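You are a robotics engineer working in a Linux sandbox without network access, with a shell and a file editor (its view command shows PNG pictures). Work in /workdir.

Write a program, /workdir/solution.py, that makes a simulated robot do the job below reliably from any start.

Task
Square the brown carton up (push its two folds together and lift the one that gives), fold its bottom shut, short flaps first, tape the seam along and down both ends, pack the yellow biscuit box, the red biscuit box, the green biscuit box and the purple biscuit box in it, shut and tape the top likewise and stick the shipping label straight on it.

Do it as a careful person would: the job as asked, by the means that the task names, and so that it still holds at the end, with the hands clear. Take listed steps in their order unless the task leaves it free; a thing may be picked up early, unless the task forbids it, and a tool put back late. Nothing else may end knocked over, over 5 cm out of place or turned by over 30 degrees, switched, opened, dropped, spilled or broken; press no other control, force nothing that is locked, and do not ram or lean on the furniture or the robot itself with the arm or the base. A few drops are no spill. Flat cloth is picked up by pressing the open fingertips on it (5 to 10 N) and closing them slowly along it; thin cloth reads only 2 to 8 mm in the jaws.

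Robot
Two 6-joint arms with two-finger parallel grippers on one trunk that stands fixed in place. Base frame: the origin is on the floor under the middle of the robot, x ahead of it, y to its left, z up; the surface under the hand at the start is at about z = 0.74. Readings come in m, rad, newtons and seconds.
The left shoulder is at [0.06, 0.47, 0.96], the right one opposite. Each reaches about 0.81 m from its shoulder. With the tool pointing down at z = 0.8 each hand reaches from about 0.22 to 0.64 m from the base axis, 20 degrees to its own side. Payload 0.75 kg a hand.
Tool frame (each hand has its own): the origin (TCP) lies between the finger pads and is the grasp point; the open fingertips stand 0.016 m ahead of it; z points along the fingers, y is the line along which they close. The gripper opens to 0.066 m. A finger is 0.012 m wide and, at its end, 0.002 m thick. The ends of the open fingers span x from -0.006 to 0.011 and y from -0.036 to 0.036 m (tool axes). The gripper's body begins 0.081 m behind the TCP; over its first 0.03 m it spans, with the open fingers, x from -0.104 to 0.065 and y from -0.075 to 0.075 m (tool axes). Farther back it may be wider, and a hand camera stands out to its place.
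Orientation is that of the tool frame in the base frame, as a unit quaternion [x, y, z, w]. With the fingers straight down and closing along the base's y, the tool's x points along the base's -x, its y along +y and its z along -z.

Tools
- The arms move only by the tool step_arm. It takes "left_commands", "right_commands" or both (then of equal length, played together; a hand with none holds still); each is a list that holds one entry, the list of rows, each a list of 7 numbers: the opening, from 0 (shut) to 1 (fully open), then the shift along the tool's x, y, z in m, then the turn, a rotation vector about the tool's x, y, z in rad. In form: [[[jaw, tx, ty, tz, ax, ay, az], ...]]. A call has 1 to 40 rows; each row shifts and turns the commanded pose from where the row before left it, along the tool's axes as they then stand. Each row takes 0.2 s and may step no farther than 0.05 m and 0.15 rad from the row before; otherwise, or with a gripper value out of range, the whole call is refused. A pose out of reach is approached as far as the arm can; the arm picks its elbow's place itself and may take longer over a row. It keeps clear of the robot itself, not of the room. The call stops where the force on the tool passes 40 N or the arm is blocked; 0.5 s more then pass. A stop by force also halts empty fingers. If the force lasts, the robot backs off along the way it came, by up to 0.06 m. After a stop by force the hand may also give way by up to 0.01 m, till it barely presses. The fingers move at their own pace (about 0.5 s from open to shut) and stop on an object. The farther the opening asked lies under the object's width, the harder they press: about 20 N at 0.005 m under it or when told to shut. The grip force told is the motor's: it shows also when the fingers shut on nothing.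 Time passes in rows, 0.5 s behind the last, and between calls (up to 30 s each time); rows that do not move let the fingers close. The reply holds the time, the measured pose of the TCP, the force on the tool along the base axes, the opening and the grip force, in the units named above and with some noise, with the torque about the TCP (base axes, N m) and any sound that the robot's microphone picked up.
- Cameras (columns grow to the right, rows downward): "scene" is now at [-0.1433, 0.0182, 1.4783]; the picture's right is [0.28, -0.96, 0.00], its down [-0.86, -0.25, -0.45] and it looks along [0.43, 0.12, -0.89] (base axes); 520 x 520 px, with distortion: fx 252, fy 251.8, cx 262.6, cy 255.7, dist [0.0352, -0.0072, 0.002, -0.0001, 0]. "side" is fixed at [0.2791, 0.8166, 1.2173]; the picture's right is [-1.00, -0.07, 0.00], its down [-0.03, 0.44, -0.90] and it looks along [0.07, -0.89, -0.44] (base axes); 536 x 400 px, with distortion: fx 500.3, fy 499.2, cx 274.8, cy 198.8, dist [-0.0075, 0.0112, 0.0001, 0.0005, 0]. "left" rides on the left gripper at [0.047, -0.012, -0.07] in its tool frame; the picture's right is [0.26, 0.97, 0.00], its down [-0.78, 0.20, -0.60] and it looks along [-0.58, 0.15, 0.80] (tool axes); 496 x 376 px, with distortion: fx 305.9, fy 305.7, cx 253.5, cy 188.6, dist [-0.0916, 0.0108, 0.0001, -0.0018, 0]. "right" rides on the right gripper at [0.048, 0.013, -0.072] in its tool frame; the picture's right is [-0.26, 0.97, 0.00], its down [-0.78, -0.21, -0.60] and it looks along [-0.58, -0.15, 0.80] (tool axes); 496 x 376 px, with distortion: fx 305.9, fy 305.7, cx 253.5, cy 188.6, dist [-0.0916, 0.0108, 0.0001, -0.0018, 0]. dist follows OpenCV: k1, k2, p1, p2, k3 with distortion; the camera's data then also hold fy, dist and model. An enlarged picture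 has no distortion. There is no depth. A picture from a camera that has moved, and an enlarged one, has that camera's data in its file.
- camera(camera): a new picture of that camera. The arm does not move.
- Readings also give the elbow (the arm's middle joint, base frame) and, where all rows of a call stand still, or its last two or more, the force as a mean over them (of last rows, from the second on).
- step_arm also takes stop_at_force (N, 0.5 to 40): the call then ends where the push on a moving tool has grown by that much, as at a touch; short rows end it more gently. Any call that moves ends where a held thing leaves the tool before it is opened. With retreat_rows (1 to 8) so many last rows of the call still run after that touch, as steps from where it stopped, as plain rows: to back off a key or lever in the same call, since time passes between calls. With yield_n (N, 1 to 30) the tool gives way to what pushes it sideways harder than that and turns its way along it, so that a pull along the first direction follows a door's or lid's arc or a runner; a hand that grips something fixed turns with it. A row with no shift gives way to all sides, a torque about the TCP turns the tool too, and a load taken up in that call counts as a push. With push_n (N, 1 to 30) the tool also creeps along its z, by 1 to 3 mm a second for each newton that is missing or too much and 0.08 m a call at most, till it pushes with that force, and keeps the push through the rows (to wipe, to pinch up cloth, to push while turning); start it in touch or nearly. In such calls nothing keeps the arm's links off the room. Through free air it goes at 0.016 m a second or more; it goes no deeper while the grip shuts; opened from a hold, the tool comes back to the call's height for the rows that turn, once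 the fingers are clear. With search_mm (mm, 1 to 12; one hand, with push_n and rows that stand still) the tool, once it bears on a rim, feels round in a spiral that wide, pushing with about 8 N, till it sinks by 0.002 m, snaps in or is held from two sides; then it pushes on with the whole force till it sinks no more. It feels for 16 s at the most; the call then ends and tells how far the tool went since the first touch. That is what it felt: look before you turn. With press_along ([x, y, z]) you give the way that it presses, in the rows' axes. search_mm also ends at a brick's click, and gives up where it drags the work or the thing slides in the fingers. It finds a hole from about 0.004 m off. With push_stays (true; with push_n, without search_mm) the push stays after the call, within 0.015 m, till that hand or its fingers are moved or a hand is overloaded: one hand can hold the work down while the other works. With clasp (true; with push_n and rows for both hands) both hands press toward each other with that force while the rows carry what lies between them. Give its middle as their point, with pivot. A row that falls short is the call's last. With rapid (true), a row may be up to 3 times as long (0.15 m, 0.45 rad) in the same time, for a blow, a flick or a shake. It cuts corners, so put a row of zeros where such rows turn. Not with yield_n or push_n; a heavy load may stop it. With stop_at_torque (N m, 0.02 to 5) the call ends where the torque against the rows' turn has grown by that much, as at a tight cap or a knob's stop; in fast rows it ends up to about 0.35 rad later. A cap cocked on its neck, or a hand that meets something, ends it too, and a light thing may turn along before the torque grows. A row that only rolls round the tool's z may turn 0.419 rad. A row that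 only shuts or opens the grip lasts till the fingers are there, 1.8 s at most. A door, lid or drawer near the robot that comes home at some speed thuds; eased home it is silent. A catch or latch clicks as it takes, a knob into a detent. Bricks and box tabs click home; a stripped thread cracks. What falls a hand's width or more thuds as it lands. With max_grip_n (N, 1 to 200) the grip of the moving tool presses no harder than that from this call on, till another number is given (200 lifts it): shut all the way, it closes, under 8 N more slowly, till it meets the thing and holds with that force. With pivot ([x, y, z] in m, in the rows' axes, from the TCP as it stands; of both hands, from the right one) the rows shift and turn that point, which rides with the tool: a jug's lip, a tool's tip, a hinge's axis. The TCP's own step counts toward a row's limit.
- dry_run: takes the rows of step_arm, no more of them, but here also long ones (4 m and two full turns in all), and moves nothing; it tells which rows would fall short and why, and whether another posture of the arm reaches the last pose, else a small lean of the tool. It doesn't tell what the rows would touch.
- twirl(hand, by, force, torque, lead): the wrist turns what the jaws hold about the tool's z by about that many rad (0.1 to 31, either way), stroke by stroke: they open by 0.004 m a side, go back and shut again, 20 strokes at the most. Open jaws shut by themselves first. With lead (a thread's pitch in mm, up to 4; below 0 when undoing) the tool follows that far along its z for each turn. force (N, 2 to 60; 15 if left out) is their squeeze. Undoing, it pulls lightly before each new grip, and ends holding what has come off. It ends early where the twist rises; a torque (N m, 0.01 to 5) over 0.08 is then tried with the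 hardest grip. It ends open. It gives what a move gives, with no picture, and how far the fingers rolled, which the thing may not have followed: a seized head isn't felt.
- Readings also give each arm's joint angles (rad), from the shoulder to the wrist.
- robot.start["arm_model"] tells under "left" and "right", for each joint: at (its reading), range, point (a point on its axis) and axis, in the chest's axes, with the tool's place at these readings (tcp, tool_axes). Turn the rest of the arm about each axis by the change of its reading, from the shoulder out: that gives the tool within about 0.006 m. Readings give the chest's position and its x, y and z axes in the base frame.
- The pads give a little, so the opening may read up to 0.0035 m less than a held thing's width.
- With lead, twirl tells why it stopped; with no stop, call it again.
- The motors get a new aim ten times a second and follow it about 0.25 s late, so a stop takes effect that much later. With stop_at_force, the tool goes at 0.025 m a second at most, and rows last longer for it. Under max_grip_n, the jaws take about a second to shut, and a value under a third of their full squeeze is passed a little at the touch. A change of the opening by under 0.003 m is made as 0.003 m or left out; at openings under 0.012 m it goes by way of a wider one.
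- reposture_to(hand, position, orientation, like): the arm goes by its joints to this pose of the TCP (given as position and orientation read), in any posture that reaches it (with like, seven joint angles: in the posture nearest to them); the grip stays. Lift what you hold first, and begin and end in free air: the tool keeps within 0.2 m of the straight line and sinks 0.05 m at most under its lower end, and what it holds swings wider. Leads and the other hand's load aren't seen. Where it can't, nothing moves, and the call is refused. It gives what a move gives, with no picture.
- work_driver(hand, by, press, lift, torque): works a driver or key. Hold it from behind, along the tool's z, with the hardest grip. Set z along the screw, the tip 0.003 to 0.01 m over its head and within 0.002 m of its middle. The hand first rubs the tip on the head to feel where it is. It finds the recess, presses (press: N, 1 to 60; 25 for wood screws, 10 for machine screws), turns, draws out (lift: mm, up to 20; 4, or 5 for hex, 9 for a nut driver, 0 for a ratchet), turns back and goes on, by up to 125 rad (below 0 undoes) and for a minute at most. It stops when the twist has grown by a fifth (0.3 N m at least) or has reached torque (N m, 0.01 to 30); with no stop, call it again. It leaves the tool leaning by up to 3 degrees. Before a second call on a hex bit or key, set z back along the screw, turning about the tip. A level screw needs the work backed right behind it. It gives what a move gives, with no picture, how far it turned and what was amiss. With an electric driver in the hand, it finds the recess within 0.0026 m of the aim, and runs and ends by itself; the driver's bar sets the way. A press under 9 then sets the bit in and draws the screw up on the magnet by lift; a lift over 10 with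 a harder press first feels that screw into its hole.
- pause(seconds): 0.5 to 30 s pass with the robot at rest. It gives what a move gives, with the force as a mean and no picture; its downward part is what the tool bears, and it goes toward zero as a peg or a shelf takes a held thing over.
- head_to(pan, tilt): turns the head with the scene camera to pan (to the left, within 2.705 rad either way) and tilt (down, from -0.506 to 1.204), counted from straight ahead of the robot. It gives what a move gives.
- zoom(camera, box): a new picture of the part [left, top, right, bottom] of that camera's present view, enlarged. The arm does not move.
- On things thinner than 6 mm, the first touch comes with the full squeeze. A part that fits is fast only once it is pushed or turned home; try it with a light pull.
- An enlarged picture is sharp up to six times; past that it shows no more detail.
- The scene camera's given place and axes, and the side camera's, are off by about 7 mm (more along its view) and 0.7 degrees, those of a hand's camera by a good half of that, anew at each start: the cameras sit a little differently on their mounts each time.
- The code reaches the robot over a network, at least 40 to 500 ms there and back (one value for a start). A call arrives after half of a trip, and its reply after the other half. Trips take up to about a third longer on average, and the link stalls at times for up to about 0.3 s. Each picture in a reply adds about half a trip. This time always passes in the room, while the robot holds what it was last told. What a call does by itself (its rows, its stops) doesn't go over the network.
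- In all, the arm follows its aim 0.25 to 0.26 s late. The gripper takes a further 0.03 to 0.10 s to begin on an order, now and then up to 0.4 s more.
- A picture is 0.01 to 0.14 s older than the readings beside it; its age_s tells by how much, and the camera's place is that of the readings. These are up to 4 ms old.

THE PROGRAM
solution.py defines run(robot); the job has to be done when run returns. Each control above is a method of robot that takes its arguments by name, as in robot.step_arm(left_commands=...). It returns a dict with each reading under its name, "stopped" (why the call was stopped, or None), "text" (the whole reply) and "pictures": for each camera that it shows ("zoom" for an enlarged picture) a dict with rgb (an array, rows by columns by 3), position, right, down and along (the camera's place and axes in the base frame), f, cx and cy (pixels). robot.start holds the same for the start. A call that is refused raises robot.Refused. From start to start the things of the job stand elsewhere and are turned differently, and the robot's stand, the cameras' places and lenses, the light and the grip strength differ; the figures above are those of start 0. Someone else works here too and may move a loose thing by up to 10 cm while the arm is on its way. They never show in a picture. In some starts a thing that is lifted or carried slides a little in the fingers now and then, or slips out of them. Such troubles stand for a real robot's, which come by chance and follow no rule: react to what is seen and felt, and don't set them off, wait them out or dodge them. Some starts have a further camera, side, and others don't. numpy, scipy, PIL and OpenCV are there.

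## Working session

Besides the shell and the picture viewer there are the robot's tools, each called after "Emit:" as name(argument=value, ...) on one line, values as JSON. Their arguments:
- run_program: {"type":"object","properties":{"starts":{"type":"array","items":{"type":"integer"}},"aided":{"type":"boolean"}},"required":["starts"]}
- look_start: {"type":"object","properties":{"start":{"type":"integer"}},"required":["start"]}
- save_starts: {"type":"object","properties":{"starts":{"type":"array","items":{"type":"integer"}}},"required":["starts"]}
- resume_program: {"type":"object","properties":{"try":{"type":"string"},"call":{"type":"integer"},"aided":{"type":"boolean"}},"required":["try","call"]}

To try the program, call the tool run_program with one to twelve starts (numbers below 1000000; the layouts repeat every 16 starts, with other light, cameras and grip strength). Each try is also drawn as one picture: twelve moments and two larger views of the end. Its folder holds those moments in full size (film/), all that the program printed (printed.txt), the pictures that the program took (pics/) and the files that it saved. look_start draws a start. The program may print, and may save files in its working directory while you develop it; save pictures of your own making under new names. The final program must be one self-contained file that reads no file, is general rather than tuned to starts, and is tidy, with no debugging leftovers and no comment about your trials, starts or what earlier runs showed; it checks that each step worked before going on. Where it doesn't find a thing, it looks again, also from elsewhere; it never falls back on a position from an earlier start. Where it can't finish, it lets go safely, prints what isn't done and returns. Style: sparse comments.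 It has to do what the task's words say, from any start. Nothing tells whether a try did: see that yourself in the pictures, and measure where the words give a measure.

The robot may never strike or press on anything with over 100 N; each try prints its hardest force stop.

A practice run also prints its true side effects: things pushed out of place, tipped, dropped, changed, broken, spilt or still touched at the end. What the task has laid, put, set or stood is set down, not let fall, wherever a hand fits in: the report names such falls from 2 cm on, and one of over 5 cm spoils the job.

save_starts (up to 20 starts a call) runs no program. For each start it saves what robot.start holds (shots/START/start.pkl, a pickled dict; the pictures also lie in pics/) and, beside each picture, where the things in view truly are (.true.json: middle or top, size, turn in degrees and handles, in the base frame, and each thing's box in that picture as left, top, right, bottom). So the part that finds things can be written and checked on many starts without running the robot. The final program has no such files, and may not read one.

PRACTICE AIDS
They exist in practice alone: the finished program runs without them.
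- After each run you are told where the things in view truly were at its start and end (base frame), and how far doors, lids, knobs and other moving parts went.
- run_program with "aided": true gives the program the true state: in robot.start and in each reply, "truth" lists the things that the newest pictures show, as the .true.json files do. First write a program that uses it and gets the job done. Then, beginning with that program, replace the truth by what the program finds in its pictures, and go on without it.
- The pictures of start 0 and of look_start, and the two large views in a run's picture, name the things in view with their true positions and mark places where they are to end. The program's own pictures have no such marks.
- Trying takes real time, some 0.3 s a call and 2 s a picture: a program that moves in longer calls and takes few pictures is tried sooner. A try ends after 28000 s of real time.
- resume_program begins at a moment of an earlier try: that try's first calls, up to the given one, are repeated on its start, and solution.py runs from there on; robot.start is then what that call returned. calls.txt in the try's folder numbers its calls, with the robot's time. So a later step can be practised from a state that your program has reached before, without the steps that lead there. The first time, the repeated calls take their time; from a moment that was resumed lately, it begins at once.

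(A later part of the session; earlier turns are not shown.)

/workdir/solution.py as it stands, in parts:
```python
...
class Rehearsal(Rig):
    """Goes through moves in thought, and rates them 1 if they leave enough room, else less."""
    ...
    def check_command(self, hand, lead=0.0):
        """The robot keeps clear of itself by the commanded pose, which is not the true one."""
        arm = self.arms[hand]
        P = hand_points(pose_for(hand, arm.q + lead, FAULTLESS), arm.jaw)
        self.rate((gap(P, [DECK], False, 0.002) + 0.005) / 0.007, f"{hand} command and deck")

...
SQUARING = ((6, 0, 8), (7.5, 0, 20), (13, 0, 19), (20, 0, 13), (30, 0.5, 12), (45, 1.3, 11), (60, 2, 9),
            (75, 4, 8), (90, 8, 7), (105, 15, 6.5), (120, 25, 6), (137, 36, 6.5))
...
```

```bash
cd /workdir && ./F && cp solution.py tmp/final_137.py && rm -rf tmp/src_137 && cp -r src tmp/src_137
cat O; cat src/plan.py
```

```text
2478 lines 
#!/bin/bash
# ./O [-v] layouts : offline rehearsal on two cores
export OMP_NUM_THREADS=1 OPENBLAS_NUM_THREADS=1; v=""; [ "$1" = "-v" ] && { v=-v; shift; }
rm -f tmp/o_*.txt; echo "$@" | tr ' ' '\n' | timeout 570 xargs -P2 -I{} sh -c "python3 tmp/off.py $v {} > tmp/o_{}.txt 2>&1"
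for s in "$@"; do cat tmp/o_$s.txt | sed 's/ 1.00  / 1 /g' | grep -v '^$'; done


def apart(A, B):
    """The distance between two places of the carton, a degree counting as two millimetres."""
    return np.linalg.norm((A - B)[:2, 3]) + 0.002 * abs(wrap(yaw_of(A) - yaw_of(B)))


def taping_places(C, xs=(), ys=steps(-0.075, 0.015, 0.015), yaws=(30, 24, 36)):
    """Places for the standing carton, beginning with those where the gun is worked most easily."""
    usual = 0.37 if C[2, 3] < UPSIDE_DOWN else 0.32
    xs = xs if len(xs) else usual + steps(-0.012, 0.024, 0.012)
    best = ranked(lambda x, y, yaw: abs(x - usual) + abs(y + 0.03) + 0.002 * abs(yaw - 30), xs, ys, yaws)
    return [(flat(x, y, C[2, 3], yaw),) for x, y, yaw in best]


class Job(Moves):
    """The steps of the job; each looks first, so it can be begun again after a mishap."""

    def __init__(self, rig, sight):
        super().__init__(rig, sight)
        self.C, self.G, self.next, self.flaps, self.creased = None, None, None, OPEN, False
        self.packed, self.top, self.stack, self.needed, self.label_yaw = set(), None, 0.038, [], None

    def prepare(self):
        """Find the things, and use them to measure the true geometry of both arms."""
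        rig, sight = self.rig, self.sight
        rig.room["unknown"] = Block(flat(0.45, 0, TABLE + 0.04, 0), [0.55, 1.4, 0.08])
        self.jaws(1.0, rest=0)
        self.rig.park()
        sight.align_head()
        self.survey()
        del rig.room["unknown"]
        before, middle, shots = dict(sight.seen), at(self.C, [0.09, -0.05, 0.01]), {}
        for hand, s in SIGNS:
            shots[hand] = [sight.shoot(hand, q) for q in sight.lookouts(hand, middle + 0.04 * s * Y)]
            self.rig.park(hand)
        self.survey()
        things = [b for name, parts in sight.seen.items() for a, b in zip(before[name], parts) if apart(a.T, b.T) < 0.01]
        for hand, arm in rig.arms.items():
            sight.align_hand(hand, shots[hand], things, middle)
            arm.goal = pose_for(hand, arm.q)

    def survey(self):
        self.G = self.sight.gun()
        self.sight.label()
        for name in BISCUITS:
            self.sight.biscuit(name)
        self.C, _ = self.sight.unsquared(self.C)
        self.sight.surroundings()

    def look(self, C=None, *flaps):
        self.C, self.flaps = self.sight.standing(self.C if C is None else C, *flaps or [self.flaps])
        return self.C

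    def find_gun(self):
        """Where the gun lies; if it has been moved, so is, for the most part, the place where it belongs."""
        left_at, G = self.sight.seen.get("gun"), self.sight.gun()
        if left_at and apart(left_at[0].T, G) > 0.03:
            self.G = blend(self.G, G, 0.65)
        return G

    def watch(self):
        """Look for the things again that are no longer where they were."""
        finders = {name: partial(self.sight.biscuit, name) for name in BISCUITS} | {"gun": self.find_gun, "feeder": self.sight.label}
        for name, find in finders.items():
            try:
                self.sight.confirm(name, 0.012)
            except (Failed, KeyError):
                with suppress(Failed):
                    find()

    def recover(self):
        """After a mishap: stop pushing, put down what is still held and take the hands away."""
        rig = self.rig
        with suppress(Failed):
            rig.move(push=dict.fromkeys(HANDS, 0 * Z), rest=2)
        rig.room.pop("shut carton", None)
        for hand, arm in rig.arms.items():
            if rig.opening(hand) < 0.012 or arm.jaw > 0:
                rig.load[hand] = []
            with suppress(Failed):
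                if hand == "left" and self.label_yaw is not None:
                    rig.go(hand, jaw=0, rest=3)
                elif not rig.load[hand]:
                    rig.go(hand, jaw=np.clip((rig.opening(hand) + 0.015) / 0.066, 0.3, 1), rest=2)
        for hand in HANDS:
            back = -rig.goal(hand)[:3, 2] * (not rig.load[hand])
            for away in (0.02 * Z + 0.05 * back, 0.05 * Z):
                with suppress(Failed):
                    rig.go(hand, shifted(rig.goal(hand), away), speed=0.08)
        for hand in 2 * sorted(HANDS, key=lambda h: not rig.load[h]):
            with suppress(Failed):
                if rig.load[hand] and rig.load[hand][0].colour:
                    self.put_down(hand, self.taken_at)
                elif rig.load[hand]:
                    rig.enter(hand, carrying(SWING))
                    self.put_gun_back()
                rig.park(hand)

    def around(self, *but):
        return [block for name, block in self.rig.room.items() if name not in but]

    def ways_to_take(self, name, kinds):
        ways = islice(grips(self.rig.room[name], self.around(name), kinds), 20)
        return list(islice((way for way in ways if self.rating(Job.pick, (name, *way)) > 0.05), 8))

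    def make_room(self, *work):
        """Think the work through, and set aside the boxes that stand in its way."""
        for _ in range(len(BISCUITS) + 1):
            trial = self.trial(self.rig.floor)
            for step in work:
                step(trial)
            earlier, self.needed = self.needed, self.needed + trial.rig.swept
            if not trial.rig.in_the_way:
                return
            fixed = self.around(*BISCUITS) + [trial.rig.room["carton"]]
            if not all(self.set_aside(name, fixed, np.vstack(self.needed)) or self.free_box(name)
                       for name in sorted(trial.rig.in_the_way)):
                if not earlier and len(work) == 1:
                    raise Failed("there is no free place for the boxes")
                work, self.needed = work[:1], []

    def set_aside(self, name, fixed, needed):
        """Move a box off the needed points, to where the fixed things leave room to take it again; False if there is no such place."""
        def carry(job, hand, grip, T):
            job.pick(name, hand, grip)
            job.put_down(hand, T)

        box, others = self.sight.biscuit(name), self.around(name)
        ways = self.ways_to_take(name, FETCHING)
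        if not ways:
            return False
        places = ranked(lambda x, y, yaw: np.hypot(x - box.T[0, 3], y - box.T[1, 3]) + 0.001 * abs(yaw),
                        steps(0.24, 0.62, 0.01), steps(round(self.G[1, 3], 2) + 0.03, 0.36, 0.01), (0, -30, 30, -60, 60, 90))
        free = [Block(flat(x, y, box.T[2, 3], yaw), 2 * box.half, name) for x, y, yaw in places]
        free = [there for there in free if gap(there.points(), others, False) > 0.01 and there.gap(needed) > 0.012]
        for onward, there in product((PACKING[:24], FETCHING[:40]), free):
            if apart(there.T, box.T) > 0.02 and any(grips(there, fixed, onward)):
                for (hand, grip), end in product(ways, (0, 180)):
                    T = there.T @ frame(turn(Z, end)) @ inv(hold(grip))
                    if has_room(hand, T, others) and self.rating(carry, (hand, grip, T)) > 0.05:
                        self.note("aside", name, hand, there.T)
                        carry(self, hand, grip, T)
                        self.sight.last[name][:3] = place_of(there.T)
                        self.rig.park(hand)
                        self.sight.biscuit(name)
                        return True
        return False

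    def free_box(self, name):
        """Draw a box that no hand can take toward the nearest place where one can; False if there is none or no need."""
        def moved(way):
            return Block(shifted(box.T, way), 2 * box.half, name)

        def helps(way):
            self.rig.keep_awake()
            return (all(gap(moved(share * way).points(), near, False) > tight for share in steps(0.2, 1.1, 0.15))
                    and all(any(grips(moved(way - short * unit(way)), others, FETCHING[:80])) for short in (0, 0.015)))

        box, others = self.sight.biscuit(name), self.around(name)
        if self.ways_to_take(name, FETCHING):
            return False
        near = self.around(name, "carton") + self.sight.seen["carton"]
        starts, tight = list(islice(touches(box, near), 30)), min(0.004, gap(box.points(), near, False) - 0.001)
        ways = [x * X + y * Y for x, y in ranked(np.hypot, steps(-0.14, 0.14, 0.02), steps(-0.14, 0.14, 0.02))[1:] if starts]
        for share, way, (hand, T) in product((1, 0.6, 0.3), islice(filter(helps, ways), 8), starts):
            if can_draw(hand, T, share * way, near):
                self.note("draw", name, hand, share * way, T[:3, 2])
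                self.draw_box(name, hand, T, share * way)
                self.sight.biscuit(name)
                return True
        return False

    def square_up(self):
        def open_up(job, F):
            usual = np.clip(F[1, 3] + 0.1, 0.02, 0.12)
            ways = ranked(lambda travel, hand: abs(travel - usual) + abs(hand[0]) + 0.002 * hand[1], (0.03, 0.06, 0.09, 0.12),
                          ((0, 0), (-0.025, 0), (-0.025, 15), (-0.025, 21), (-0.025, 27), (-0.035, 27), (-0.03, 30)))
            job.C = job.perform(Job.square, [(F, angle, travel, *hand) for travel, hand in ways])

        def bring(job, goal):
            xs = [x for x in (0, 0.03, 0.06, 0.09) if at(F, [x, -WIDE, 0])[0] > 0.26]
            job.perform(Job.drag, [(F, goal, x, bulge) for bulge in (0, 0.015, 0.03, -0.015) for x in xs])
            job.rig.park()

        def rehearse(job, goal):
            open_up(job, goal)
            if apart(goal, F) > 0.01:
                bring(job, goal)
            job.bottom_up()

        F, angle = self.sight.unsquared(self.C)
        if angle < 10:
            goals = [flat(x, round(F[1, 3], 2) + dy, TABLE, yaw)
                     for x, dy, yaw in product((0.335, 0.32, 0.35, 0.308), steps(-0.06, 0.13, 0.01), (0, -6))]
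            goals.sort(key=lambda T: apart(T, F) + 2 * abs(T[0, 3] - 0.335) + 0.004 * abs(yaw_of(T)))
            goal, = self.plan(rehearse, [(T,) for T in [F] * bool(abs(yaw_of(F)) < 9 and 0.3 < F[0, 3] < 0.36) + goals])
            for _ in range(3):
                if apart(goal, F) > 0.012 or apart(goal, F) > 0.003 and self.rating(rehearse, (F,)) < 0.35:
                    bring(self, goal)
                    F, angle = self.sight.unsquared(goal)
                    self.watch()
        self.C = F
        if angle < 74:
            open_up(self, F)
            self.C, angle = self.sight.unsquared(self.C, 85)
        if angle < 74:
            raise Failed("the carton did not stay open")

    def stand_up(self, bottom, places, then=None):
        """Stand the lying carton at the first place that leaves room for what follows."""
        def stand(job, C, pitch):
            job.next = C
            job.stand(lying_frame(F, angle), C, pitch)
            job.look(C, OPEN)

        def rehearse(job, C, pitch):
            stand(job, C, pitch)
            if then:
                then(job)

        if self.next is not None and self.sight.has_become(standing_parts(self.next)):
            self.look(self.next, OPEN)
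        else:
            F, angle = self.sight.lying(self.C, 85, bottom)
            stand(self, *self.plan(rehearse, [(C, pitch) for C in places for pitch in (41, 35)]))

    def bottom_up(self):
        places = ranked(lambda x, y: abs(x - 0.305) + abs(y + 0.025), (0.29, 0.305, 0.32), steps(-0.085, 0.02, 0.015))
        self.stand_up(OPEN, [flat(x, y, UPSIDE_DOWN, 0) for x, y in places])

    def fold(self):
        """Fold the upper flaps, short ones first, and leave the carton where it can be taped."""
        def bend_at(job, middle):
            job.long_flaps(C, bent, middle, middle)

        def fold_long(job, D):
            job.perform(Job.long_flaps, [(C, bent, D, D), (C, bent, middle, D)])
            job.rig.park()
            job.look(D, AJAR)

        def rehearse(job, D):
            job.C = D
            job.tape_here()
            fold_long(job, D)

        far, _, near, _ = self.flaps
        self.look(None, self.flaps, (far, 85, near, 85), (0, 85, 0, 85), (FLARED[0], 85, 0, 85), AJAR)
        for _ in range(4):
            if self.creased and min(self.flaps[1::2]) > 76:
                break
            C, free = self.C, self.short_flaps(self.C)
            self.rig.park()
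            self.look(None, (far, 85, near, 85), (far, 0, near, 85), (far, 85, near, 0))
            self.creased = free and apart(C, self.C) < 0.035
        else:
            raise Failed("the short flaps spring back")
        C, bent = self.C, {s: max(angle, -50) * (abs(angle) > 8) for s, angle in zip((-1, 1), self.flaps[::2])}
        middle, = self.plan(bend_at, taping_places(C, steps(0.29, 0.41, 0.03), steps(-0.1, 0.1, 0.025), (30, 20, 5, -8)))
        fold_long(self, *self.plan(rehearse, taping_places(C)[:30]))
        if min(self.flaps[::2]) < 28:
            raise Failed("the long flaps did not fold")

    def shift(self, D):
        self.perform(Job.slide, [(self.C, D, pitch) for pitch in (9, 20, 30)])
        self.rig.park()
        self.look(D)

    def tape(self):
        def rehearse(job, D):
            job.shift(D)
            job.tape_here()

        self.look(None, self.flaps, AJAR, (70, 85, 70, 85))
        if self.rating(Job.tape_here, ()) < 0.1:
            self.shift(*self.plan(rehearse, taping_places(self.C)[:30]))
        self.tape_here()

    def tape_here(self):
        def press_and_tack(job, pitch, yaw):
            job.press_shut(C, pitch, yaw)
            if apart(C, job.look(None, SHUT)) > 0.012:
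                raise Failed("the fingers missed a flap")
            job.take_gun(G)
            job.tack(job.C)

        def pin_and_strip(job, pitch, yaw):
            job.hold_aside(job.C, pitch, yaw)
            for _ in range(3):
                if job.strip(job.look(None, SHUT)):
                    break

        C, G = self.C, self.find_gun()
        ways = ranked(lambda pitch, yaw: abs(pitch - 32) + 0.5 * abs(yaw), (35, 28, 42, 23), (0, 8, -8, 15, -15, 25, -25))
        self.perform(press_and_tack, ways)
        self.perform(pin_and_strip, [(pitch, yaw) for pitch in (36, 30, 42) for yaw in (70, 55, 85)])
        self.put_gun_back()
        self.lift_off("left")
        self.rig.park()
        self.sight.gun()
        self.look(None, SHUT, AJAR)
        if min(self.flaps[::2]) < 55:
            raise Failed("the tape does not hold the flaps")
        for place in self.sight.untaped(self.C):
            raise Failed(f"the {place} is not taped")

    def put_gun_back(self):
        middle = at(self.G, [0.093, 0, 0])
        self.perform(Job.return_gun, [(motion(middle, -0.015, 0, 0, 0, 0, yaw) @ self.G,) for yaw in (0, -5, -10, 5, -15)])

    def tip_over(self):
        def tip(job, D, *clasp):
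            job.slide(C, D)
            job.rig.park()
            job.C = job.look(D, SHUT)
            job.next = flat(0.335, job.C[1, 3], TABLE, yaw_of(job.C))
            job.lay_down(job.C, 0.335, *clasp)
            job.rig.park()
            job.C, _ = job.sight.lying(job.next, 90, SHUT)

        def rehearse(job, *choice):
            tip(job, *choice)
            job.top_up()

        if self.next is not None and self.sight.has_become(lying_parts(*place_of(self.next), 90, SHUT)):
            self.C, _ = self.sight.lying(self.next, 90, SHUT)
        else:
            C = self.look(None, SHUT)
            places = ranked(lambda y, yaw, clasp: abs(y + 0.01) + 0.004 * abs(yaw) + 0.006 * clasp[0] + 3 * clasp[1],
                            steps(-0.13, 0.11, 0.02), (0, -8, 8), ((6, 0), (10, 0), (10, 0.008)))
            tip(self, *self.plan(rehearse, [(flat(0.335, y, C[2, 3], yaw), *clasp) for y, yaw, clasp in places]))

    def top_up(self):
        def reach_boxes(job):
            job.open_wide()
            job.rig.fits(Block(job.rig.room["carton"].T, 2 * job.rig.room["carton"].half + 0.025))
            job.rig.in_the_way |= {name for name, box in job.rig.room.items()
                                   if name in BISCUITS and not any(grips(box, job.around(*BISCUITS), FETCHING))}

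        places = ranked(lambda x, y: abs(x - 0.275) + abs(y + 0.015), (0.275, 0.29), steps(-0.06, 0.03, 0.015))
        self.stand_up(SHUT, [flat(x, y, RIGHT_WAY_UP, 0) for x, y in places], reach_boxes)

    def open_wide(self):
        self.look(None, OPEN, FLARED)
        if self.flaps[0] > -20:
            self.flare(self.C, -self.flaps[0])
            self.look(None, FLARED, OPEN)
        if self.flaps[0] > -20:
            raise Failed("the far flap springs back")

    def stow(self, hand, slot):
        self.perform(Job.put_in, [(hand, self.C, SLOTS[slot], self.stack if slot == 3 else 0.0065, lean) for lean in (18, 22, 14)])
        self.rig.park(hand)

    def centre_box(self, name):
        """The short flaps have to pass the top box on both sides; returns whether there was nothing to do."""
        self.sight.last[name][:3] = place_of(self.C)
        try:
            box = self.sight.biscuit(name, TABLE + self.stack)
        except Failed:
            return True
        self.note("top box", inv(self.C) @ box.T, np.abs(at(inv(self.C), box.points())[:, 1]).max())
        if np.abs(at(inv(self.C), box.points())[:, 1]).max() > 0.033:
            for hand, grip in grips(box, self.sight.seen["carton"], PACKING, 0.004):
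                self.pick(name, hand, grip)
                self.stow(hand, 3)
                return False
        del self.rig.room[name], self.sight.seen[name]
        return True

    def pack(self):
        def put(job, hand, grip):
            job.note("packing", name, hand, np.round(grip[:3, 2], 2))
            job.top = name
            job.pick(name, hand, grip)
            if len(job.packed) == 1:
                job.stack = 0.005 + 2 * box.half[2]
            job.stow(hand, len(job.packed))

        def fetch(job):
            """Pack the next box; if no hand can take it for that, first move it or a neighbour. False if none can be moved."""
            ways = job.ways_to_take(name, PACKING)
            for way in ways:
                if job.rating(put, way) > 0.1:
                    put(job, *way)
                    return True
            for _, grip in islice(grips(box, job.around(*BISCUITS), PACKING + FETCHING), not ways):
                needed = hand_points(box.T @ grip, 1)
                for other in [other for other in boxes if other == name or boxes[other].gap(needed) < 0.015]:
                    if job.set_aside(other, job.around(other) + [home], needed * (other != name)):
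                        return True
            return False

        def rehearse(job, D):
            job.shift(D)
            job.rig.fits(Block(job.rig.room["carton"].T, 2 * job.rig.room["carton"].half + 0.012))
            if not fetch(job):
                raise Failed(f"the {name} box is out of reach")

        home = self.rig.room["carton"]
        for _ in range(4 * len(BISCUITS)):
            C = self.look()
            self.packed = self.packed | self.sight.contents(C)
            if len(self.packed) == len(BISCUITS):
                return any(self.centre_box(self.top) for _ in range(3))
            boxes = {name: self.sight.biscuit(name) for name in BISCUITS if name not in self.packed}
            name, box = next(iter(boxes.items()))
            if not (fetch(self) or self.free_box(name)):
                places = ranked(lambda x, y: abs(x - 0.28) + abs(y + 0.015), (0.28, 0.3), steps(-0.1, 0.08, 0.02))
                (D,), merit = self.choose(rehearse, [(flat(x, y, C[2, 3], 0),) for x, y in places])
                if merit < 0.1:
                    raise Failed(f"the {name} box is out of reach")
                self.shift(D)
        raise Failed("the boxes do not stay in the carton")

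    def stick_label(self):
        def stick(job, pitch, yaw):
            job.peel(L, pitch, yaw)
            lay(job, yaw)

        def lay(job, yaw):
            C = job.look(None, SHUT)
            ways = ranked(lambda side, slope, roll: 5 * side + slope + 2 * roll, (-1, 1), (25, 32, 39), (0, 7, 14, 21) if yaw else (0,))
            job.perform(Job.lay_label, [(place(C, side), yaw, slope, -roll * np.sign(yaw)) for side, slope, roll in ways])
            job.rig.park()

        def place(C, side):
            return C @ flat(0.033 * side, 0, 0.003, -90)

        def stuck():
            C = self.look(None, SHUT)
            return [place(C, side) for side in (-1, 1) if self.sight.whiteness(place(C, side), *LABEL[:2]) > 0.25]

        if self.label_yaw is not None and not self.sight.on_feeder():
            lay(self, self.label_yaw)
        elif not stuck():
            L = self.sight.label()
            self.perform(stick, ranked(lambda pitch, yaw: abs(pitch - 30) + abs(yaw), (30, 24, 36, 42), steps(-60, 30, 15)))
        for goal in stuck()[:1]:
            del self.sight.seen["carton"]
            if abs(wrap(yaw_of(self.sight.loose_label(goal, 0.008, 8)) - yaw_of(goal))) > 8:
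                raise Failed("the label is stuck on crookedly")
            return
        raise Failed("the label is not on the carton")


SLOTS = (0.053,), (-0.016, 0.02, 0.007), (-0.054,), (0.0,)
WORK = {"finding the things": Job.prepare, "squaring the carton": Job.square_up, "standing it bottom up": Job.bottom_up,
        "folding the bottom": Job.fold, "taping the bottom": Job.tape, "tipping it over": Job.tip_over,
        "standing it top up": Job.top_up, "opening it wide": Job.open_wide, "packing the boxes": Job.pack,
        "folding the top": Job.fold, "taping the top": Job.tape, "sticking the label on": Job.stick_label}


def run(robot):
    rig = Rig(robot)
    carry_out(Job(rig, Sight(rig)), 0)


def carry_out(job, first):
    names, work = list(WORK), list(WORK.values())
    packing, mishaps = work.index(Job.pack), (Failed, job.rig.robot.Refused, ValueError, IndexError, KeyError)
    for n in range(first, len(work)):
        job.next, job.creased = None, False
        for attempt in range(5):
            job.note("step", n, attempt)
            try:
                if 0 < n < packing:
                    job.watch()
                    job.make_room(*work[n:packing if n == 1 else n + 1])
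                work[n](job)
                break
            except mishaps as trouble:
                why = str(trouble)
                job.note("trouble", trouble)
                print(f"While {names[n]}: {why}.")
                with suppress(*mishaps):
                    job.recover()
        else:
            print(f"Stopped because {why}. Not done: {', '.join(names[n:])}.")
            return
    print("Done.")
```

Emit:
run_program(starts=[108,109,110,111,112,113,114,115,116,117,118,119])

```text
start 108: the program ran to its end; ended at 1500 s after 797 calls; force stops 0; side effects: none; picture: runs/137_start108/film.png
truly, at the start (base frame, m): brown carton middle [0.38, 0.102, 0.742], turned -90.0 degrees; yellow biscuit box middle [0.565, 0.163, 0.756], turned 2.0 degrees; brown carton inside top [0.34, 0.102, 0.811], turned -90.0 degrees; red biscuit box middle [0.565, 0.079, 0.756], turned -1.0 degrees; green biscuit box middle [0.565, -0.005, 0.756], turned 1.0 degrees; purple biscuit box middle [0.552, -0.08, 0.756], turned 15.0 degrees; shipping label middle [0.483, 0.3, 0.815], turned -90.0 degrees; brown carton back bottom flap middle [0.3, -0.032, 0.75], turned to 0.0 degrees (shut 90.0, open 0.0); brown carton back wall middle [0.38, -0.032, 0.75], turned to 178.0 degrees (shut 90.0, open 0.0); red tape gun middle [0.433, -0.227, 0.769], turned 0.0 degrees; brown carton back top flap middle [0.46, -0.033, 0.75], turned to 0.0 degrees (shut 90.0, open 0.0); brown carton left wall middle [0.38, 0.135, 0.748], turned to 2.0 degrees (shut 90.0, open 0.0); brown carton left bottom flap middle [0.304, 0.135, 0.748], turned to 0.0 degrees (shut 90.0, open 0.0); brown carton left top flap middle [0.456, 0.135, 0.748], turned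 to 0.0 degrees (shut 90.0, open 0.0); brown carton front bottom flap middle [0.3, 0.102, 0.742], turned to 0.0 degrees (shut 90.0, open 0.0); label feeder middle [0.521, 0.3, 0.777], turned -90.0 degrees
truly, at the end (base frame, m): brown carton middle [0.431, 0.003, 0.787], turned -61.0 degrees; yellow biscuit box middle [0.355, 0.04, 0.764], turned 27.0 degrees; brown carton inside top [0.37, -0.03, 0.748], turned -61.0 degrees; red biscuit box middle [0.384, -0.013, 0.76], turned 28.0 degrees; green biscuit box middle [0.414, -0.071, 0.764], turned 21.0 degrees; purple biscuit box middle [0.384, -0.023, 0.793], turned 28.0 degrees; shipping label middle [0.344, -0.047, 0.835], turned -151.0 degrees; baked pineapple tart middle [0.333, 0.495, 0.759], turned 4.0 degrees; cashew cookie middle [0.333, 0.553, 0.759], turned -90.0 degrees; chocolate tart middle [0.333, 0.437, 0.759], turned -90.0 degrees; chocolate tart middle [0.391, 0.495, 0.759], turned -43.0 degrees; baked pineapple tart middle [0.391, 0.553, 0.759], turned 51.0 degrees; cashew cookie middle [0.391, 0.437, 0.759], turned 4.0 degrees; tart board middle [0.42, 0.495, 0.744], turned -90.0 degrees; black thumb nut middle [0.3, 0.663, 0.749], turned -90.0 degrees; chocolate tart middle [0.449, 0.495, 0.759], turned 51.0 degrees
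truly, parts that move: brown carton back bottom flap turns from 90 (shut) to 0 (open) degrees: 0 at the start, -0.1 to 90.4 on the way, 90 at the end; brown carton back wall turns from 90 (shut) to 0 (open) degrees: 178 at the start, 45 to 178 on the way, 89.8 at the end; brown carton back top flap turns from 90 (shut) to 0 (open) degrees: 0 at the start, -0.1 to 90.4 on the way, 90.4 at the end; brown carton left wall turns from 90 (shut) to 0 (open) degrees: 2 at the start, 2 to 135 on the way, 90.2 at the end; brown carton left bottom flap turns from 90 (shut) to 0 (open) degrees: 0 at the start, -0.9 to 142.5 on the way, 89.7 at the end; brown carton left top flap turns from 90 (shut) to 0 (open) degrees: 0 at the start, -2.5 to 134.6 on the way, 90 at the end; brown carton front bottom flap turns from 90 (shut) to 0 (open) degrees: 0 at the start, -1.5 to 90.4 on the way, 90 at the end; brown carton front top flap turns from 90 (shut) to 0 (open) degrees: 0 at the start, -74.2 to 90.4 on the way, 90.2 at the end
Done.

start 109: the program ran to its end; ended at 293 s after 159 calls; force stops 0; side effects: none; picture: runs/137_start109/film.png
truly, at the start (base frame, m): brown carton middle [0.386, -0.029, 0.742], turned -95.0 degrees; yellow biscuit box middle [0.396, 0.13, 0.756], turned -12.0 degrees; brown carton inside top [0.347, -0.025, 0.811], turned -95.0 degrees; red biscuit box middle [0.569, -0.09, 0.756], turned -87.0 degrees; green biscuit box middle [0.568, -0.182, 0.756], turned -11.0 degrees; purple biscuit box middle [0.569, -0.263, 0.756], turned -7.0 degrees; shipping label middle [0.521, 0.156, 0.815], turned -126.0 degrees; brown carton back top flap middle [0.455, -0.17, 0.75], turned to 0.0 degrees (shut 90.0, open 0.0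); brown carton right top flap middle [0.449, -0.202, 0.744], turned to -0.0 degrees (shut 90.0, open 0.0); brown carton back wall middle [0.375, -0.163, 0.75], turned to 178.0 degrees (shut 90.0, open 0.0); brown carton right wall middle [0.373, -0.196, 0.744], turned to 2.0 degrees (shut 90.0, open 0.0); red tape gun middle [0.433, -0.377, 0.769], turned 0.0 degrees; brown carton right bottom flap middle [0.297, -0.19, 0.744], turned to -0.0 degrees (shut 90.0, open 0.0); brown carton left bottom flap middle [0.313, 0.01, 0.748], turned to 0.0 degrees (shut 90.0, open 0.0); brown carton back bottom flap middle [0.296, -0.157, 0.75], turned to 0.0 degrees (shut 90.0, open 0.0); brown carton left wall middle [0.389, 0.004, 0.748], turned to 2.0 degrees (shut 90.0, open 0.0)
truly, at the end (base frame, m): brown carton middle [0.386, -0.029, 0.742], turned -95.0 degrees; yellow biscuit box middle [0.396, 0.13, 0.756], turned -12.0 degrees; brown carton inside top [0.347, -0.025, 0.811], turned -95.0 degrees; red biscuit box middle [0.569, -0.09, 0.756], turned -87.0 degrees; green biscuit box middle [0.568, -0.182, 0.756], turned -11.0 degrees; purple biscuit box middle [0.569, -0.263, 0.756], turned -7.0 degrees; shipping label middle [0.521, 0.156, 0.815], turned -126.0 degrees; tiffin handle middle [0.37, 0.545, 0.769], turned -90.0 degrees; black thumb nut middle [0.3, 0.513, 0.749], turned -90.0 degrees; cashew cookie middle [0.333, 0.403, 0.759], turned -90.0 degrees; baked pineapple tart middle [0.391, 0.403, 0.759], turned 51.0 degrees; baked pineapple tart middle [0.333, 0.345, 0.759], turned 4.0 degrees; chocolate tart middle [0.391, 0.345, 0.759], turned -43.0 degrees; chocolate tart middle [0.449, 0.403, 0.759], turned 4.0 degrees; chocolate tart middle [0.333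, 0.287, 0.759], turned -90.0 degrees; yellow tiffin tier middle [0.345, 0.7, 0.755], turned 0.0 degrees
truly, parts that move: brown carton back top flap turns from 90 (shut) to 0 (open) degrees: 0 at the start, 0 to 0 on the way, 0 at the end; brown carton right top flap turns from 90 (shut) to 0 (open) degrees: -0 at the start, -0 to -0 on the way, -0 at the end; brown carton back wall turns from 90 (shut) to 0 (open) degrees: 178 at the start, 178 to 178 on the way, 178 at the end; brown carton right wall turns from 90 (shut) to 0 (open) degrees: 2 at the start, 2 to 2 on the way, 2 at the end; brown carton right bottom flap turns from 90 (shut) to 0 (open) degrees: -0 at the start, -0 to -0 on the way, -0 at the end; brown carton left bottom flap turns from 90 (shut) to 0 (open) degrees: 0 at the start, 0 to 0 on the way, 0 at the end; brown carton back bottom flap turns from 90 (shut) to 0 (open) degrees: 0 at the start, 0 to 0 on the way, 0 at the end; brown carton left wall turns from 90 (shut) to 0 (open) degrees: 2 at the start, 2 to 2 on the way, 2 at the end
While finding the things: the yellow was not found.
While finding the things: the yellow was not found.
While finding the things: the yellow was not found.
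While finding the things: the yellow was not found.
While finding the things: the yellow was not found.
Stopped because the yellow was not found. Not done: finding the things, squaring the carton, standing it bottom up, folding the bottom, taping the bottom, tipping it over, standing it top up, opening it wide, packing the boxes, folding the top, taping the top, sticking the label on.

start 110: the program ran to its end; ended at 1740 s after 806 calls; force stops 0; side effects: none; picture: runs/137_start110/film.png
truly, at the start (base frame, m): yellow biscuit box middle [0.601, 0.156, 0.756], turned -3.0 degrees; brown carton inside top [0.312, 0.117, 0.811], turned -85.0 degrees; red biscuit box middle [0.565, 0.079, 0.756], turned -1.0 degrees; green biscuit box middle [0.576, -0.008, 0.756], turned 27.0 degrees; purple biscuit box middle [0.583, -0.091, 0.756], turned -177.0 degrees; shipping label middle [0.535, 0.295, 0.815], turned -99.0 degrees; brown carton right wall middle [0.367, -0.046, 0.744], turned to 2.0 degrees (shut 90.0, open 0.0); brown carton right bottom flap middle [0.291, -0.053, 0.744], turned to -0.0 degrees (shut 90.0, open 0.0); brown carton back wall middle [0.364, -0.013, 0.75], turned to 178.0 degrees (shut 90.0, open 0.0); brown carton back bottom flap middle [0.284, -0.021, 0.75], turned to 0.0 degrees (shut 90.0, open 0.0); red tape gun middle [0.406, -0.233, 0.769], turned -2.0 degrees; brown carton right top flap middle [0.443, -0.039, 0.744], turned to -0.0 degrees (shut 90.0, open 0.0); brown carton back top flap middle [0.444, -0.006, 0.75], turned to 0.0 degrees (shut 90.0, open 0.0); brown carton left wall middle [0.349, 0.153, 0.748], turned to 2.0 degrees (shut 90.0, open 0.0); brown carton left top flap middle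 [0.424, 0.161, 0.748], turned to 0.0 degrees (shut 90.0, open 0.0); brown carton left bottom flap middle [0.273, 0.146, 0.748], turned to 0.0 degrees (shut 90.0, open 0.0)
truly, at the end (base frame, m): brown carton middle [0.425, 0.005, 0.787], turned -61.0 degrees; yellow biscuit box middle [0.346, 0.039, 0.764], turned 29.0 degrees; brown carton inside top [0.364, -0.029, 0.748], turned -61.0 degrees; red biscuit box middle [0.378, -0.011, 0.76], turned 28.0 degrees; green biscuit box middle [0.412, -0.073, 0.764], turned 27.0 degrees; purple biscuit box middle [0.378, -0.024, 0.793], turned -153.0 degrees; shipping label middle [0.338, -0.044, 0.835], turned -151.0 degrees; baked pineapple tart middle [0.333, 0.495, 0.759], turned 4.0 degrees; cashew cookie middle [0.333, 0.553, 0.759], turned -90.0 degrees; chocolate tart middle [0.333, 0.437, 0.759], turned -90.0 degrees; chocolate tart middle [0.391, 0.495, 0.759], turned -43.0 degrees; baked pineapple tart middle [0.391, 0.553, 0.759], turned 51.0 degrees; cashew cookie middle [0.391, 0.437, 0.759], turned 4.0 degrees; black thumb nut middle [0.3, 0.663, 0.749], turned -90.0 degrees; tart board middle [0.42, 0.495, 0.744], turned -90.0 degrees; chocolate tart middle [0.449, 0.495, 0.759], turned 51.0 degrees
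truly, parts that move: brown carton right wall turns from 90 (shut) to 0 (open) degrees: 2 at the start, 2 to 135 on the way, 90.2 at the end; brown carton right bottom flap turns from 90 (shut) to 0 (open) degrees: -0 at the start, -0.5 to 141.9 on the way, 89.7 at the end; brown carton back wall turns from 90 (shut) to 0 (open) degrees: 178 at the start, 45 to 178 on the way, 89.8 at the end; brown carton back bottom flap turns from 90 (shut) to 0 (open) degrees: 0 at the start, -0.2 to 90.4 on the way, 90 at the end; brown carton right top flap turns from 90 (shut) to 0 (open) degrees: -0 at the start, -2.2 to 134.6 on the way, 90 at the end; brown carton back top flap turns from 90 (shut) to 0 (open) degrees: 0 at the start, -1 to 90.4 on the way, 90.3 at the end; brown carton left wall turns from 90 (shut) to 0 (open) degrees: 2 at the start, 2 to 135 on the way, 90.2 at the end; brown carton left top flap turns from 90 (shut) to 0 (open) degrees: 0 at the start, -0.8 to 134.6 on the way, 90 at the end
While taping the top: the tape gun is jammed in the fingers.
Done.

start 111: the program ran to its end; ended at 1579 s after 742 calls; force stops 0; side effects: none; picture: runs/137_start111/film.png
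truly, at the start (base frame, m): brown carton middle [0.287, 0.097, 0.742], turned -64.0 degrees; yellow biscuit box middle [0.284, 0.282, 0.756], turned -77.0 degrees; brown carton inside top [0.251, 0.08, 0.811], turned -64.0 degrees; red biscuit box middle [0.523, 0.06, 0.756], turned 114.0 degrees; green biscuit box middle [0.538, -0.086, 0.756], turned 123.0 degrees; purple biscuit box middle [0.477, 0.183, 0.756], turned 13.0 degrees; shipping label middle [0.493, 0.319, 0.815], turned -92.0 degrees; cashew cookie middle [0.399, 0.437, 0.759], turned 51.0 degrees; cashew cookie middle [0.341, 0.437, 0.759], turned 4.0 degrees; baked pineapple tart middle [0.457, 0.437, 0.759], turned -43.0 degrees; chocolate tart middle [0.399, 0.495, 0.759], turned 51.0 degrees; chocolate tart middle [0.341, 0.495, 0.759], turned -43.0 degrees; cashew cookie middle [0.457, 0.495, 0.759], turned -43.0 degrees; chocolate tart middle [0.283, 0.437, 0.759], turned -90.0 degrees; label feeder middle [0.531, 0.318, 0.777], turned -92.0 degrees; tart board middle [0.37, 0.495, 0.744], turned -90.0 degrees
truly, at the end (base frame, m): brown carton middle [0.32, 0.084, 0.854], turned -85.0 degrees; yellow biscuit box middle [0.241, 0.323, 0.756], turned 0.0 degrees; brown carton inside top [0.389, 0.09, 0.894], turned -85.0 degrees; red biscuit box middle [0.523, 0.06, 0.756], turned 114.0 degrees; green biscuit box middle [0.538, -0.086, 0.756], turned 123.0 degrees; purple biscuit box middle [0.545, 0.179, 0.78], turned -148.0 degrees; shipping label middle [0.493, 0.319, 0.815], turned -92.0 degrees; baked pineapple tart middle [0.283, 0.495, 0.759], turned 4.0 degrees; cashew cookie middle [0.283, 0.553, 0.759], turned -90.0 degrees; chocolate tart middle [0.283, 0.437, 0.759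], turned -90.0 degrees; chocolate tart middle [0.341, 0.495, 0.759], turned -43.0 degrees; baked pineapple tart middle [0.341, 0.553, 0.759], turned 51.0 degrees; cashew cookie middle [0.341, 0.437, 0.759], turned 4.0 degrees; chocolate tart middle [0.399, 0.495, 0.759], turned 51.0 degrees; tart board middle [0.37, 0.495, 0.744], turned -90.0 degrees; chocolate tart middle [0.399, 0.553, 0.759], turned 4.0 degrees
truly, parts that move: brown carton left top flap turns from 90 (shut) to 0 (open) degrees: 0 at the start, -0.2 to 0 on the way, -0.2 at the end; brown carton front top flap turns from 90 (shut) to 0 (open) degrees: 0 at the start, -0.9 to 1.2 on the way, -0.1 at the end; brown carton left wall turns from 90 (shut) to 0 (open) degrees: 2 at the start, 2 to 135 on the way, 89.7 at the end; brown carton back top flap turns from 90 (shut) to 0 (open) degrees: 0 at the start, 0 to 1.4 on the way, 1.4 at the end; brown carton left bottom flap turns from 90 (shut) to 0 (open) degrees: 0 at the start, -1.1 to 142 on the way, 90 at the end; brown carton front bottom flap turns from 90 (shut) to 0 (open) degrees: 0 at the start, -0.1 to 90.5 on the way, 90.3 at the end; brown carton back wall turns from 90 (shut) to 0 (open) degrees: 178 at the start, 45 to 178 on the way, 90.3 at the end; brown carton back bottom flap turns from 90 (shut) to 0 (open) degrees: 0 at the start, 0 to 90.6 on the way, 89.7 at the end
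While standing it top up: there is no free place for the boxes.
While standing it top up: there is no free place for the boxes.
While standing it top up: there is no free place for the boxes.
While standing it top up: there is no free place for the boxes.
While standing it top up: there is no free place for the boxes.
Stopped because there is no free place for the boxes. Not done: standing it top up, opening it wide, packing the boxes, folding the top, taping the top, sticking the label on.

start 112: the program ran to its end; ended at 1889 s after 916 calls; force stops 0; side effects: none; picture: runs/137_start112/film.png
truly, at the start (base frame, m): brown carton middle [0.251, 0.016, 0.742], turned -102.0 degrees; yellow biscuit box middle [0.527, 0.162, 0.756], turned 110.0 degrees; brown carton inside top [0.212, 0.024, 0.811], turned -102.0 degrees; red biscuit box middle [0.4, 0.151, 0.756], turned 57.0 degrees; green biscuit box middle [0.523, 0.033, 0.756], turned -115.0 degrees; purple biscuit box middle [0.419, -0.078, 0.756], turned 0.0 degrees; shipping label middle [0.362, 0.313, 0.815], turned -91.0 degrees; label feeder middle [0.4, 0.312, 0.777], turned -91.0 degrees; brown carton front top flap middle [0.33, 0.0, 0.742], turned to 0.0 degrees (shut 90.0, open 0.0); brown carton left top flap middle [0.332, 0.032, 0.748], turned to 0.0 degrees (shut 90.0, open 0.0); brown carton back top flap middle [0.302, -0.133, 0.75], turned to 0.0 degrees (shut 90.0, open 0.0); brown carton left wall middle [0.258, 0.048, 0.748], turned to 2.0 degrees (shut 90.0, open 0.0); brown carton back wall middle [0.224, -0.116, 0.75], turned to 178.0 degrees (shut 90.0, open 0.0); red tape gun middle [0.368, -0.222, 0.769], turned 7.0 degrees; baked pineapple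 tart middle [0.407, 0.437, 0.759], turned -43.0 degrees; cashew cookie middle [0.349, 0.437, 0.759], turned 51.0 degrees
truly, at the end (base frame, m): brown carton middle [0.432, 0.003, 0.787], turned -62.0 degrees; yellow biscuit box middle [0.353, 0.043, 0.764], turned -150.0 degrees; brown carton inside top [0.37, -0.029, 0.748], turned -62.0 degrees; red biscuit box middle [0.383, -0.014, 0.762], turned -153.0 degrees; green biscuit box middle [0.417, -0.077, 0.764], turned 22.0 degrees; purple biscuit box middle [0.392, -0.027, 0.794], turned 27.0 degrees; shipping label middle [0.403, -0.014, 0.835], turned -153.0 degrees; chocolate tart middle [0.291, 0.495, 0.759], turned -43.0 degrees; baked pineapple tart middle [0.233, 0.495, 0.759], turned 4.0 degrees; baked pineapple tart middle [0.291, 0.553, 0.759], turned 51.0 degrees; cashew cookie middle [0.233, 0.553, 0.759], turned -90.0 degrees; cashew cookie middle [0.291, 0.437, 0.759], turned 4.0 degrees; chocolate tart middle [0.233, 0.437, 0.759], turned -90.0 degrees; chocolate tart middle [0.349, 0.495, 0.759], turned 51.0 degrees; chocolate tart middle [0.349, 0.553, 0.759], turned 4.0 degrees; cashew cookie middle [0.349, 0.437, 0.759], turned 51.0 degrees
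truly, parts that move: brown carton front top flap turns from 90 (shut) to 0 (open) degrees: 0 at the start, -74.5 to 90.4 on the way, 90 at the end; brown carton left top flap turns from 90 (shut) to 0 (open) degrees: 0 at the start, 0 to 134.6 on the way, 89.8 at the end; brown carton back top flap turns from 90 (shut) to 0 (open) degrees: 0 at the start, -0.1 to 90.4 on the way, 90.1 at the end; brown carton left wall turns from 90 (shut) to 0 (open) degrees: 2 at the start, 2 to 135 on the way, 90.1 at the end; brown carton back wall turns from 90 (shut) to 0 (open) degrees: 178 at the start, 45 to 178 on the way, 89.9 at the end; brown carton left bottom flap turns from 90 (shut) to 0 (open) degrees: 0 at the start, 0 to 142.7 on the way, 89.7 at the end; brown carton front bottom flap turns from 90 (shut) to 0 (open) degrees: 0 at the start, -1 to 90.5 on the way, 90 at the end; brown carton back bottom flap turns from 90 (shut) to 0 (open) degrees: 0 at the start, -0.1 to 90.5 on the way, 90 at the end
Done.

start 113: the program ran to its end; ended at 1850 s after 818 calls; force stops 0; side effects: none; picture: runs/137_start113/film.png
truly, at the start (base frame, m): brown carton middle [0.295, -0.024, 0.742], turned -98.0 degrees; yellow biscuit box middle [0.493, 0.064, 0.756], turned -78.0 degrees; brown carton inside top [0.256, -0.019, 0.811], turned -98.0 degrees; red biscuit box middle [0.543, -0.03, 0.756], turned 8.0 degrees; green biscuit box middle [0.464, -0.177, 0.756], turned -4.0 degrees; purple biscuit box middle [0.566, -0.171, 0.756], turned 99.0 degrees; shipping label middle [0.4, 0.187, 0.815], turned -91.0 degrees; label feeder middle [0.438, 0.187, 0.777], turned -91.0 degrees; brown carton back top flap middle [0.357, -0.169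, 0.75], turned to 0.0 degrees (shut 90.0, open 0.0); brown carton back wall middle [0.277, -0.158, 0.75], turned to 178.0 degrees (shut 90.0, open 0.0); brown carton left wall middle [0.3, 0.008, 0.748], turned to 2.0 degrees (shut 90.0, open 0.0); brown carton right top flap middle [0.348, -0.2, 0.744], turned to -0.0 degrees (shut 90.0, open 0.0); brown carton right wall middle [0.273, -0.19, 0.744], turned to 2.0 degrees (shut 90.0, open 0.0); brown carton left top flap middle [0.375, -0.002, 0.748], turned to 0.0 degrees (shut 90.0, open 0.0); brown carton left bottom flap middle [0.224, 0.018, 0.748], turned to 0.0 degrees (shut 90.0, open 0.0); brown carton back bottom flap middle [0.198, -0.147, 0.75], turned to 0.0 degrees (shut 90.0, open 0.0)
truly, at the end (base frame, m): brown carton middle [0.429, 0.004, 0.787], turned -60.0 degrees; yellow biscuit box middle [0.351, 0.035, 0.764], turned 31.0 degrees; brown carton inside top [0.37, -0.031, 0.748], turned -60.0 degrees; red biscuit box middle [0.381, -0.017, 0.76], turned 30.0 degrees; green biscuit box middle [0.414, -0.079, 0.764], turned 27.0 degrees; purple biscuit box middle [0.386, -0.019, 0.793], turned 30.0 degrees; shipping label middle [0.34, -0.046, 0.835], turned -150.0 degrees; cashew cookie middle [0.283, 0.453, 0.759], turned -90.0 degrees; tiffin handle middle [0.32, 0.595, 0.769], turned -90.0 degrees; baked pineapple tart middle [0.341, 0.453, 0.759], turned 51.0 degrees; black thumb nut middle [0.25, 0.563, 0.749], turned -90.0 degrees; baked pineapple tart middle [0.283, 0.395, 0.759], turned 4.0 degrees; chocolate tart middle [0.341, 0.395, 0.759], turned -43.0 degrees; chocolate tart middle [0.399, 0.453, 0.759], turned 4.0 degrees; chocolate tart middle [0.283, 0.337, 0.759], turned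 -90.0 degrees; chocolate tart middle [0.399, 0.395, 0.759], turned 51.0 degrees
truly, parts that move: brown carton back top flap turns from 90 (shut) to 0 (open) degrees: 0 at the start, -0.3 to 90.4 on the way, 90.3 at the end; brown carton back wall turns from 90 (shut) to 0 (open) degrees: 178 at the start, 45 to 178 on the way, 89.4 at the end; brown carton left wall turns from 90 (shut) to 0 (open) degrees: 2 at the start, 2 to 135 on the way, 90.6 at the end; brown carton right top flap turns from 90 (shut) to 0 (open) degrees: -0 at the start, -1.7 to 134.7 on the way, 90 at the end; brown carton right wall turns from 90 (shut) to 0 (open) degrees: 2 at the start, 2 to 135 on the way, 90.6 at the end; brown carton left top flap turns from 90 (shut) to 0 (open) degrees: 0 at the start, 0 to 134.7 on the way, 90 at the end; brown carton left bottom flap turns from 90 (shut) to 0 (open) degrees: 0 at the start, -1.3 to 141.8 on the way, 89.7 at the end; brown carton back bottom flap turns from 90 (shut) to 0 (open) degrees: 0 at the start, -1.5 to 90.4 on the way, 90 at the end
While packing the boxes: the red box has been moved.
Done.

start 114: the program ran to its end; ended at 1564 s after 781 calls; force stops 0; side effects: none; picture: runs/137_start114/film.png
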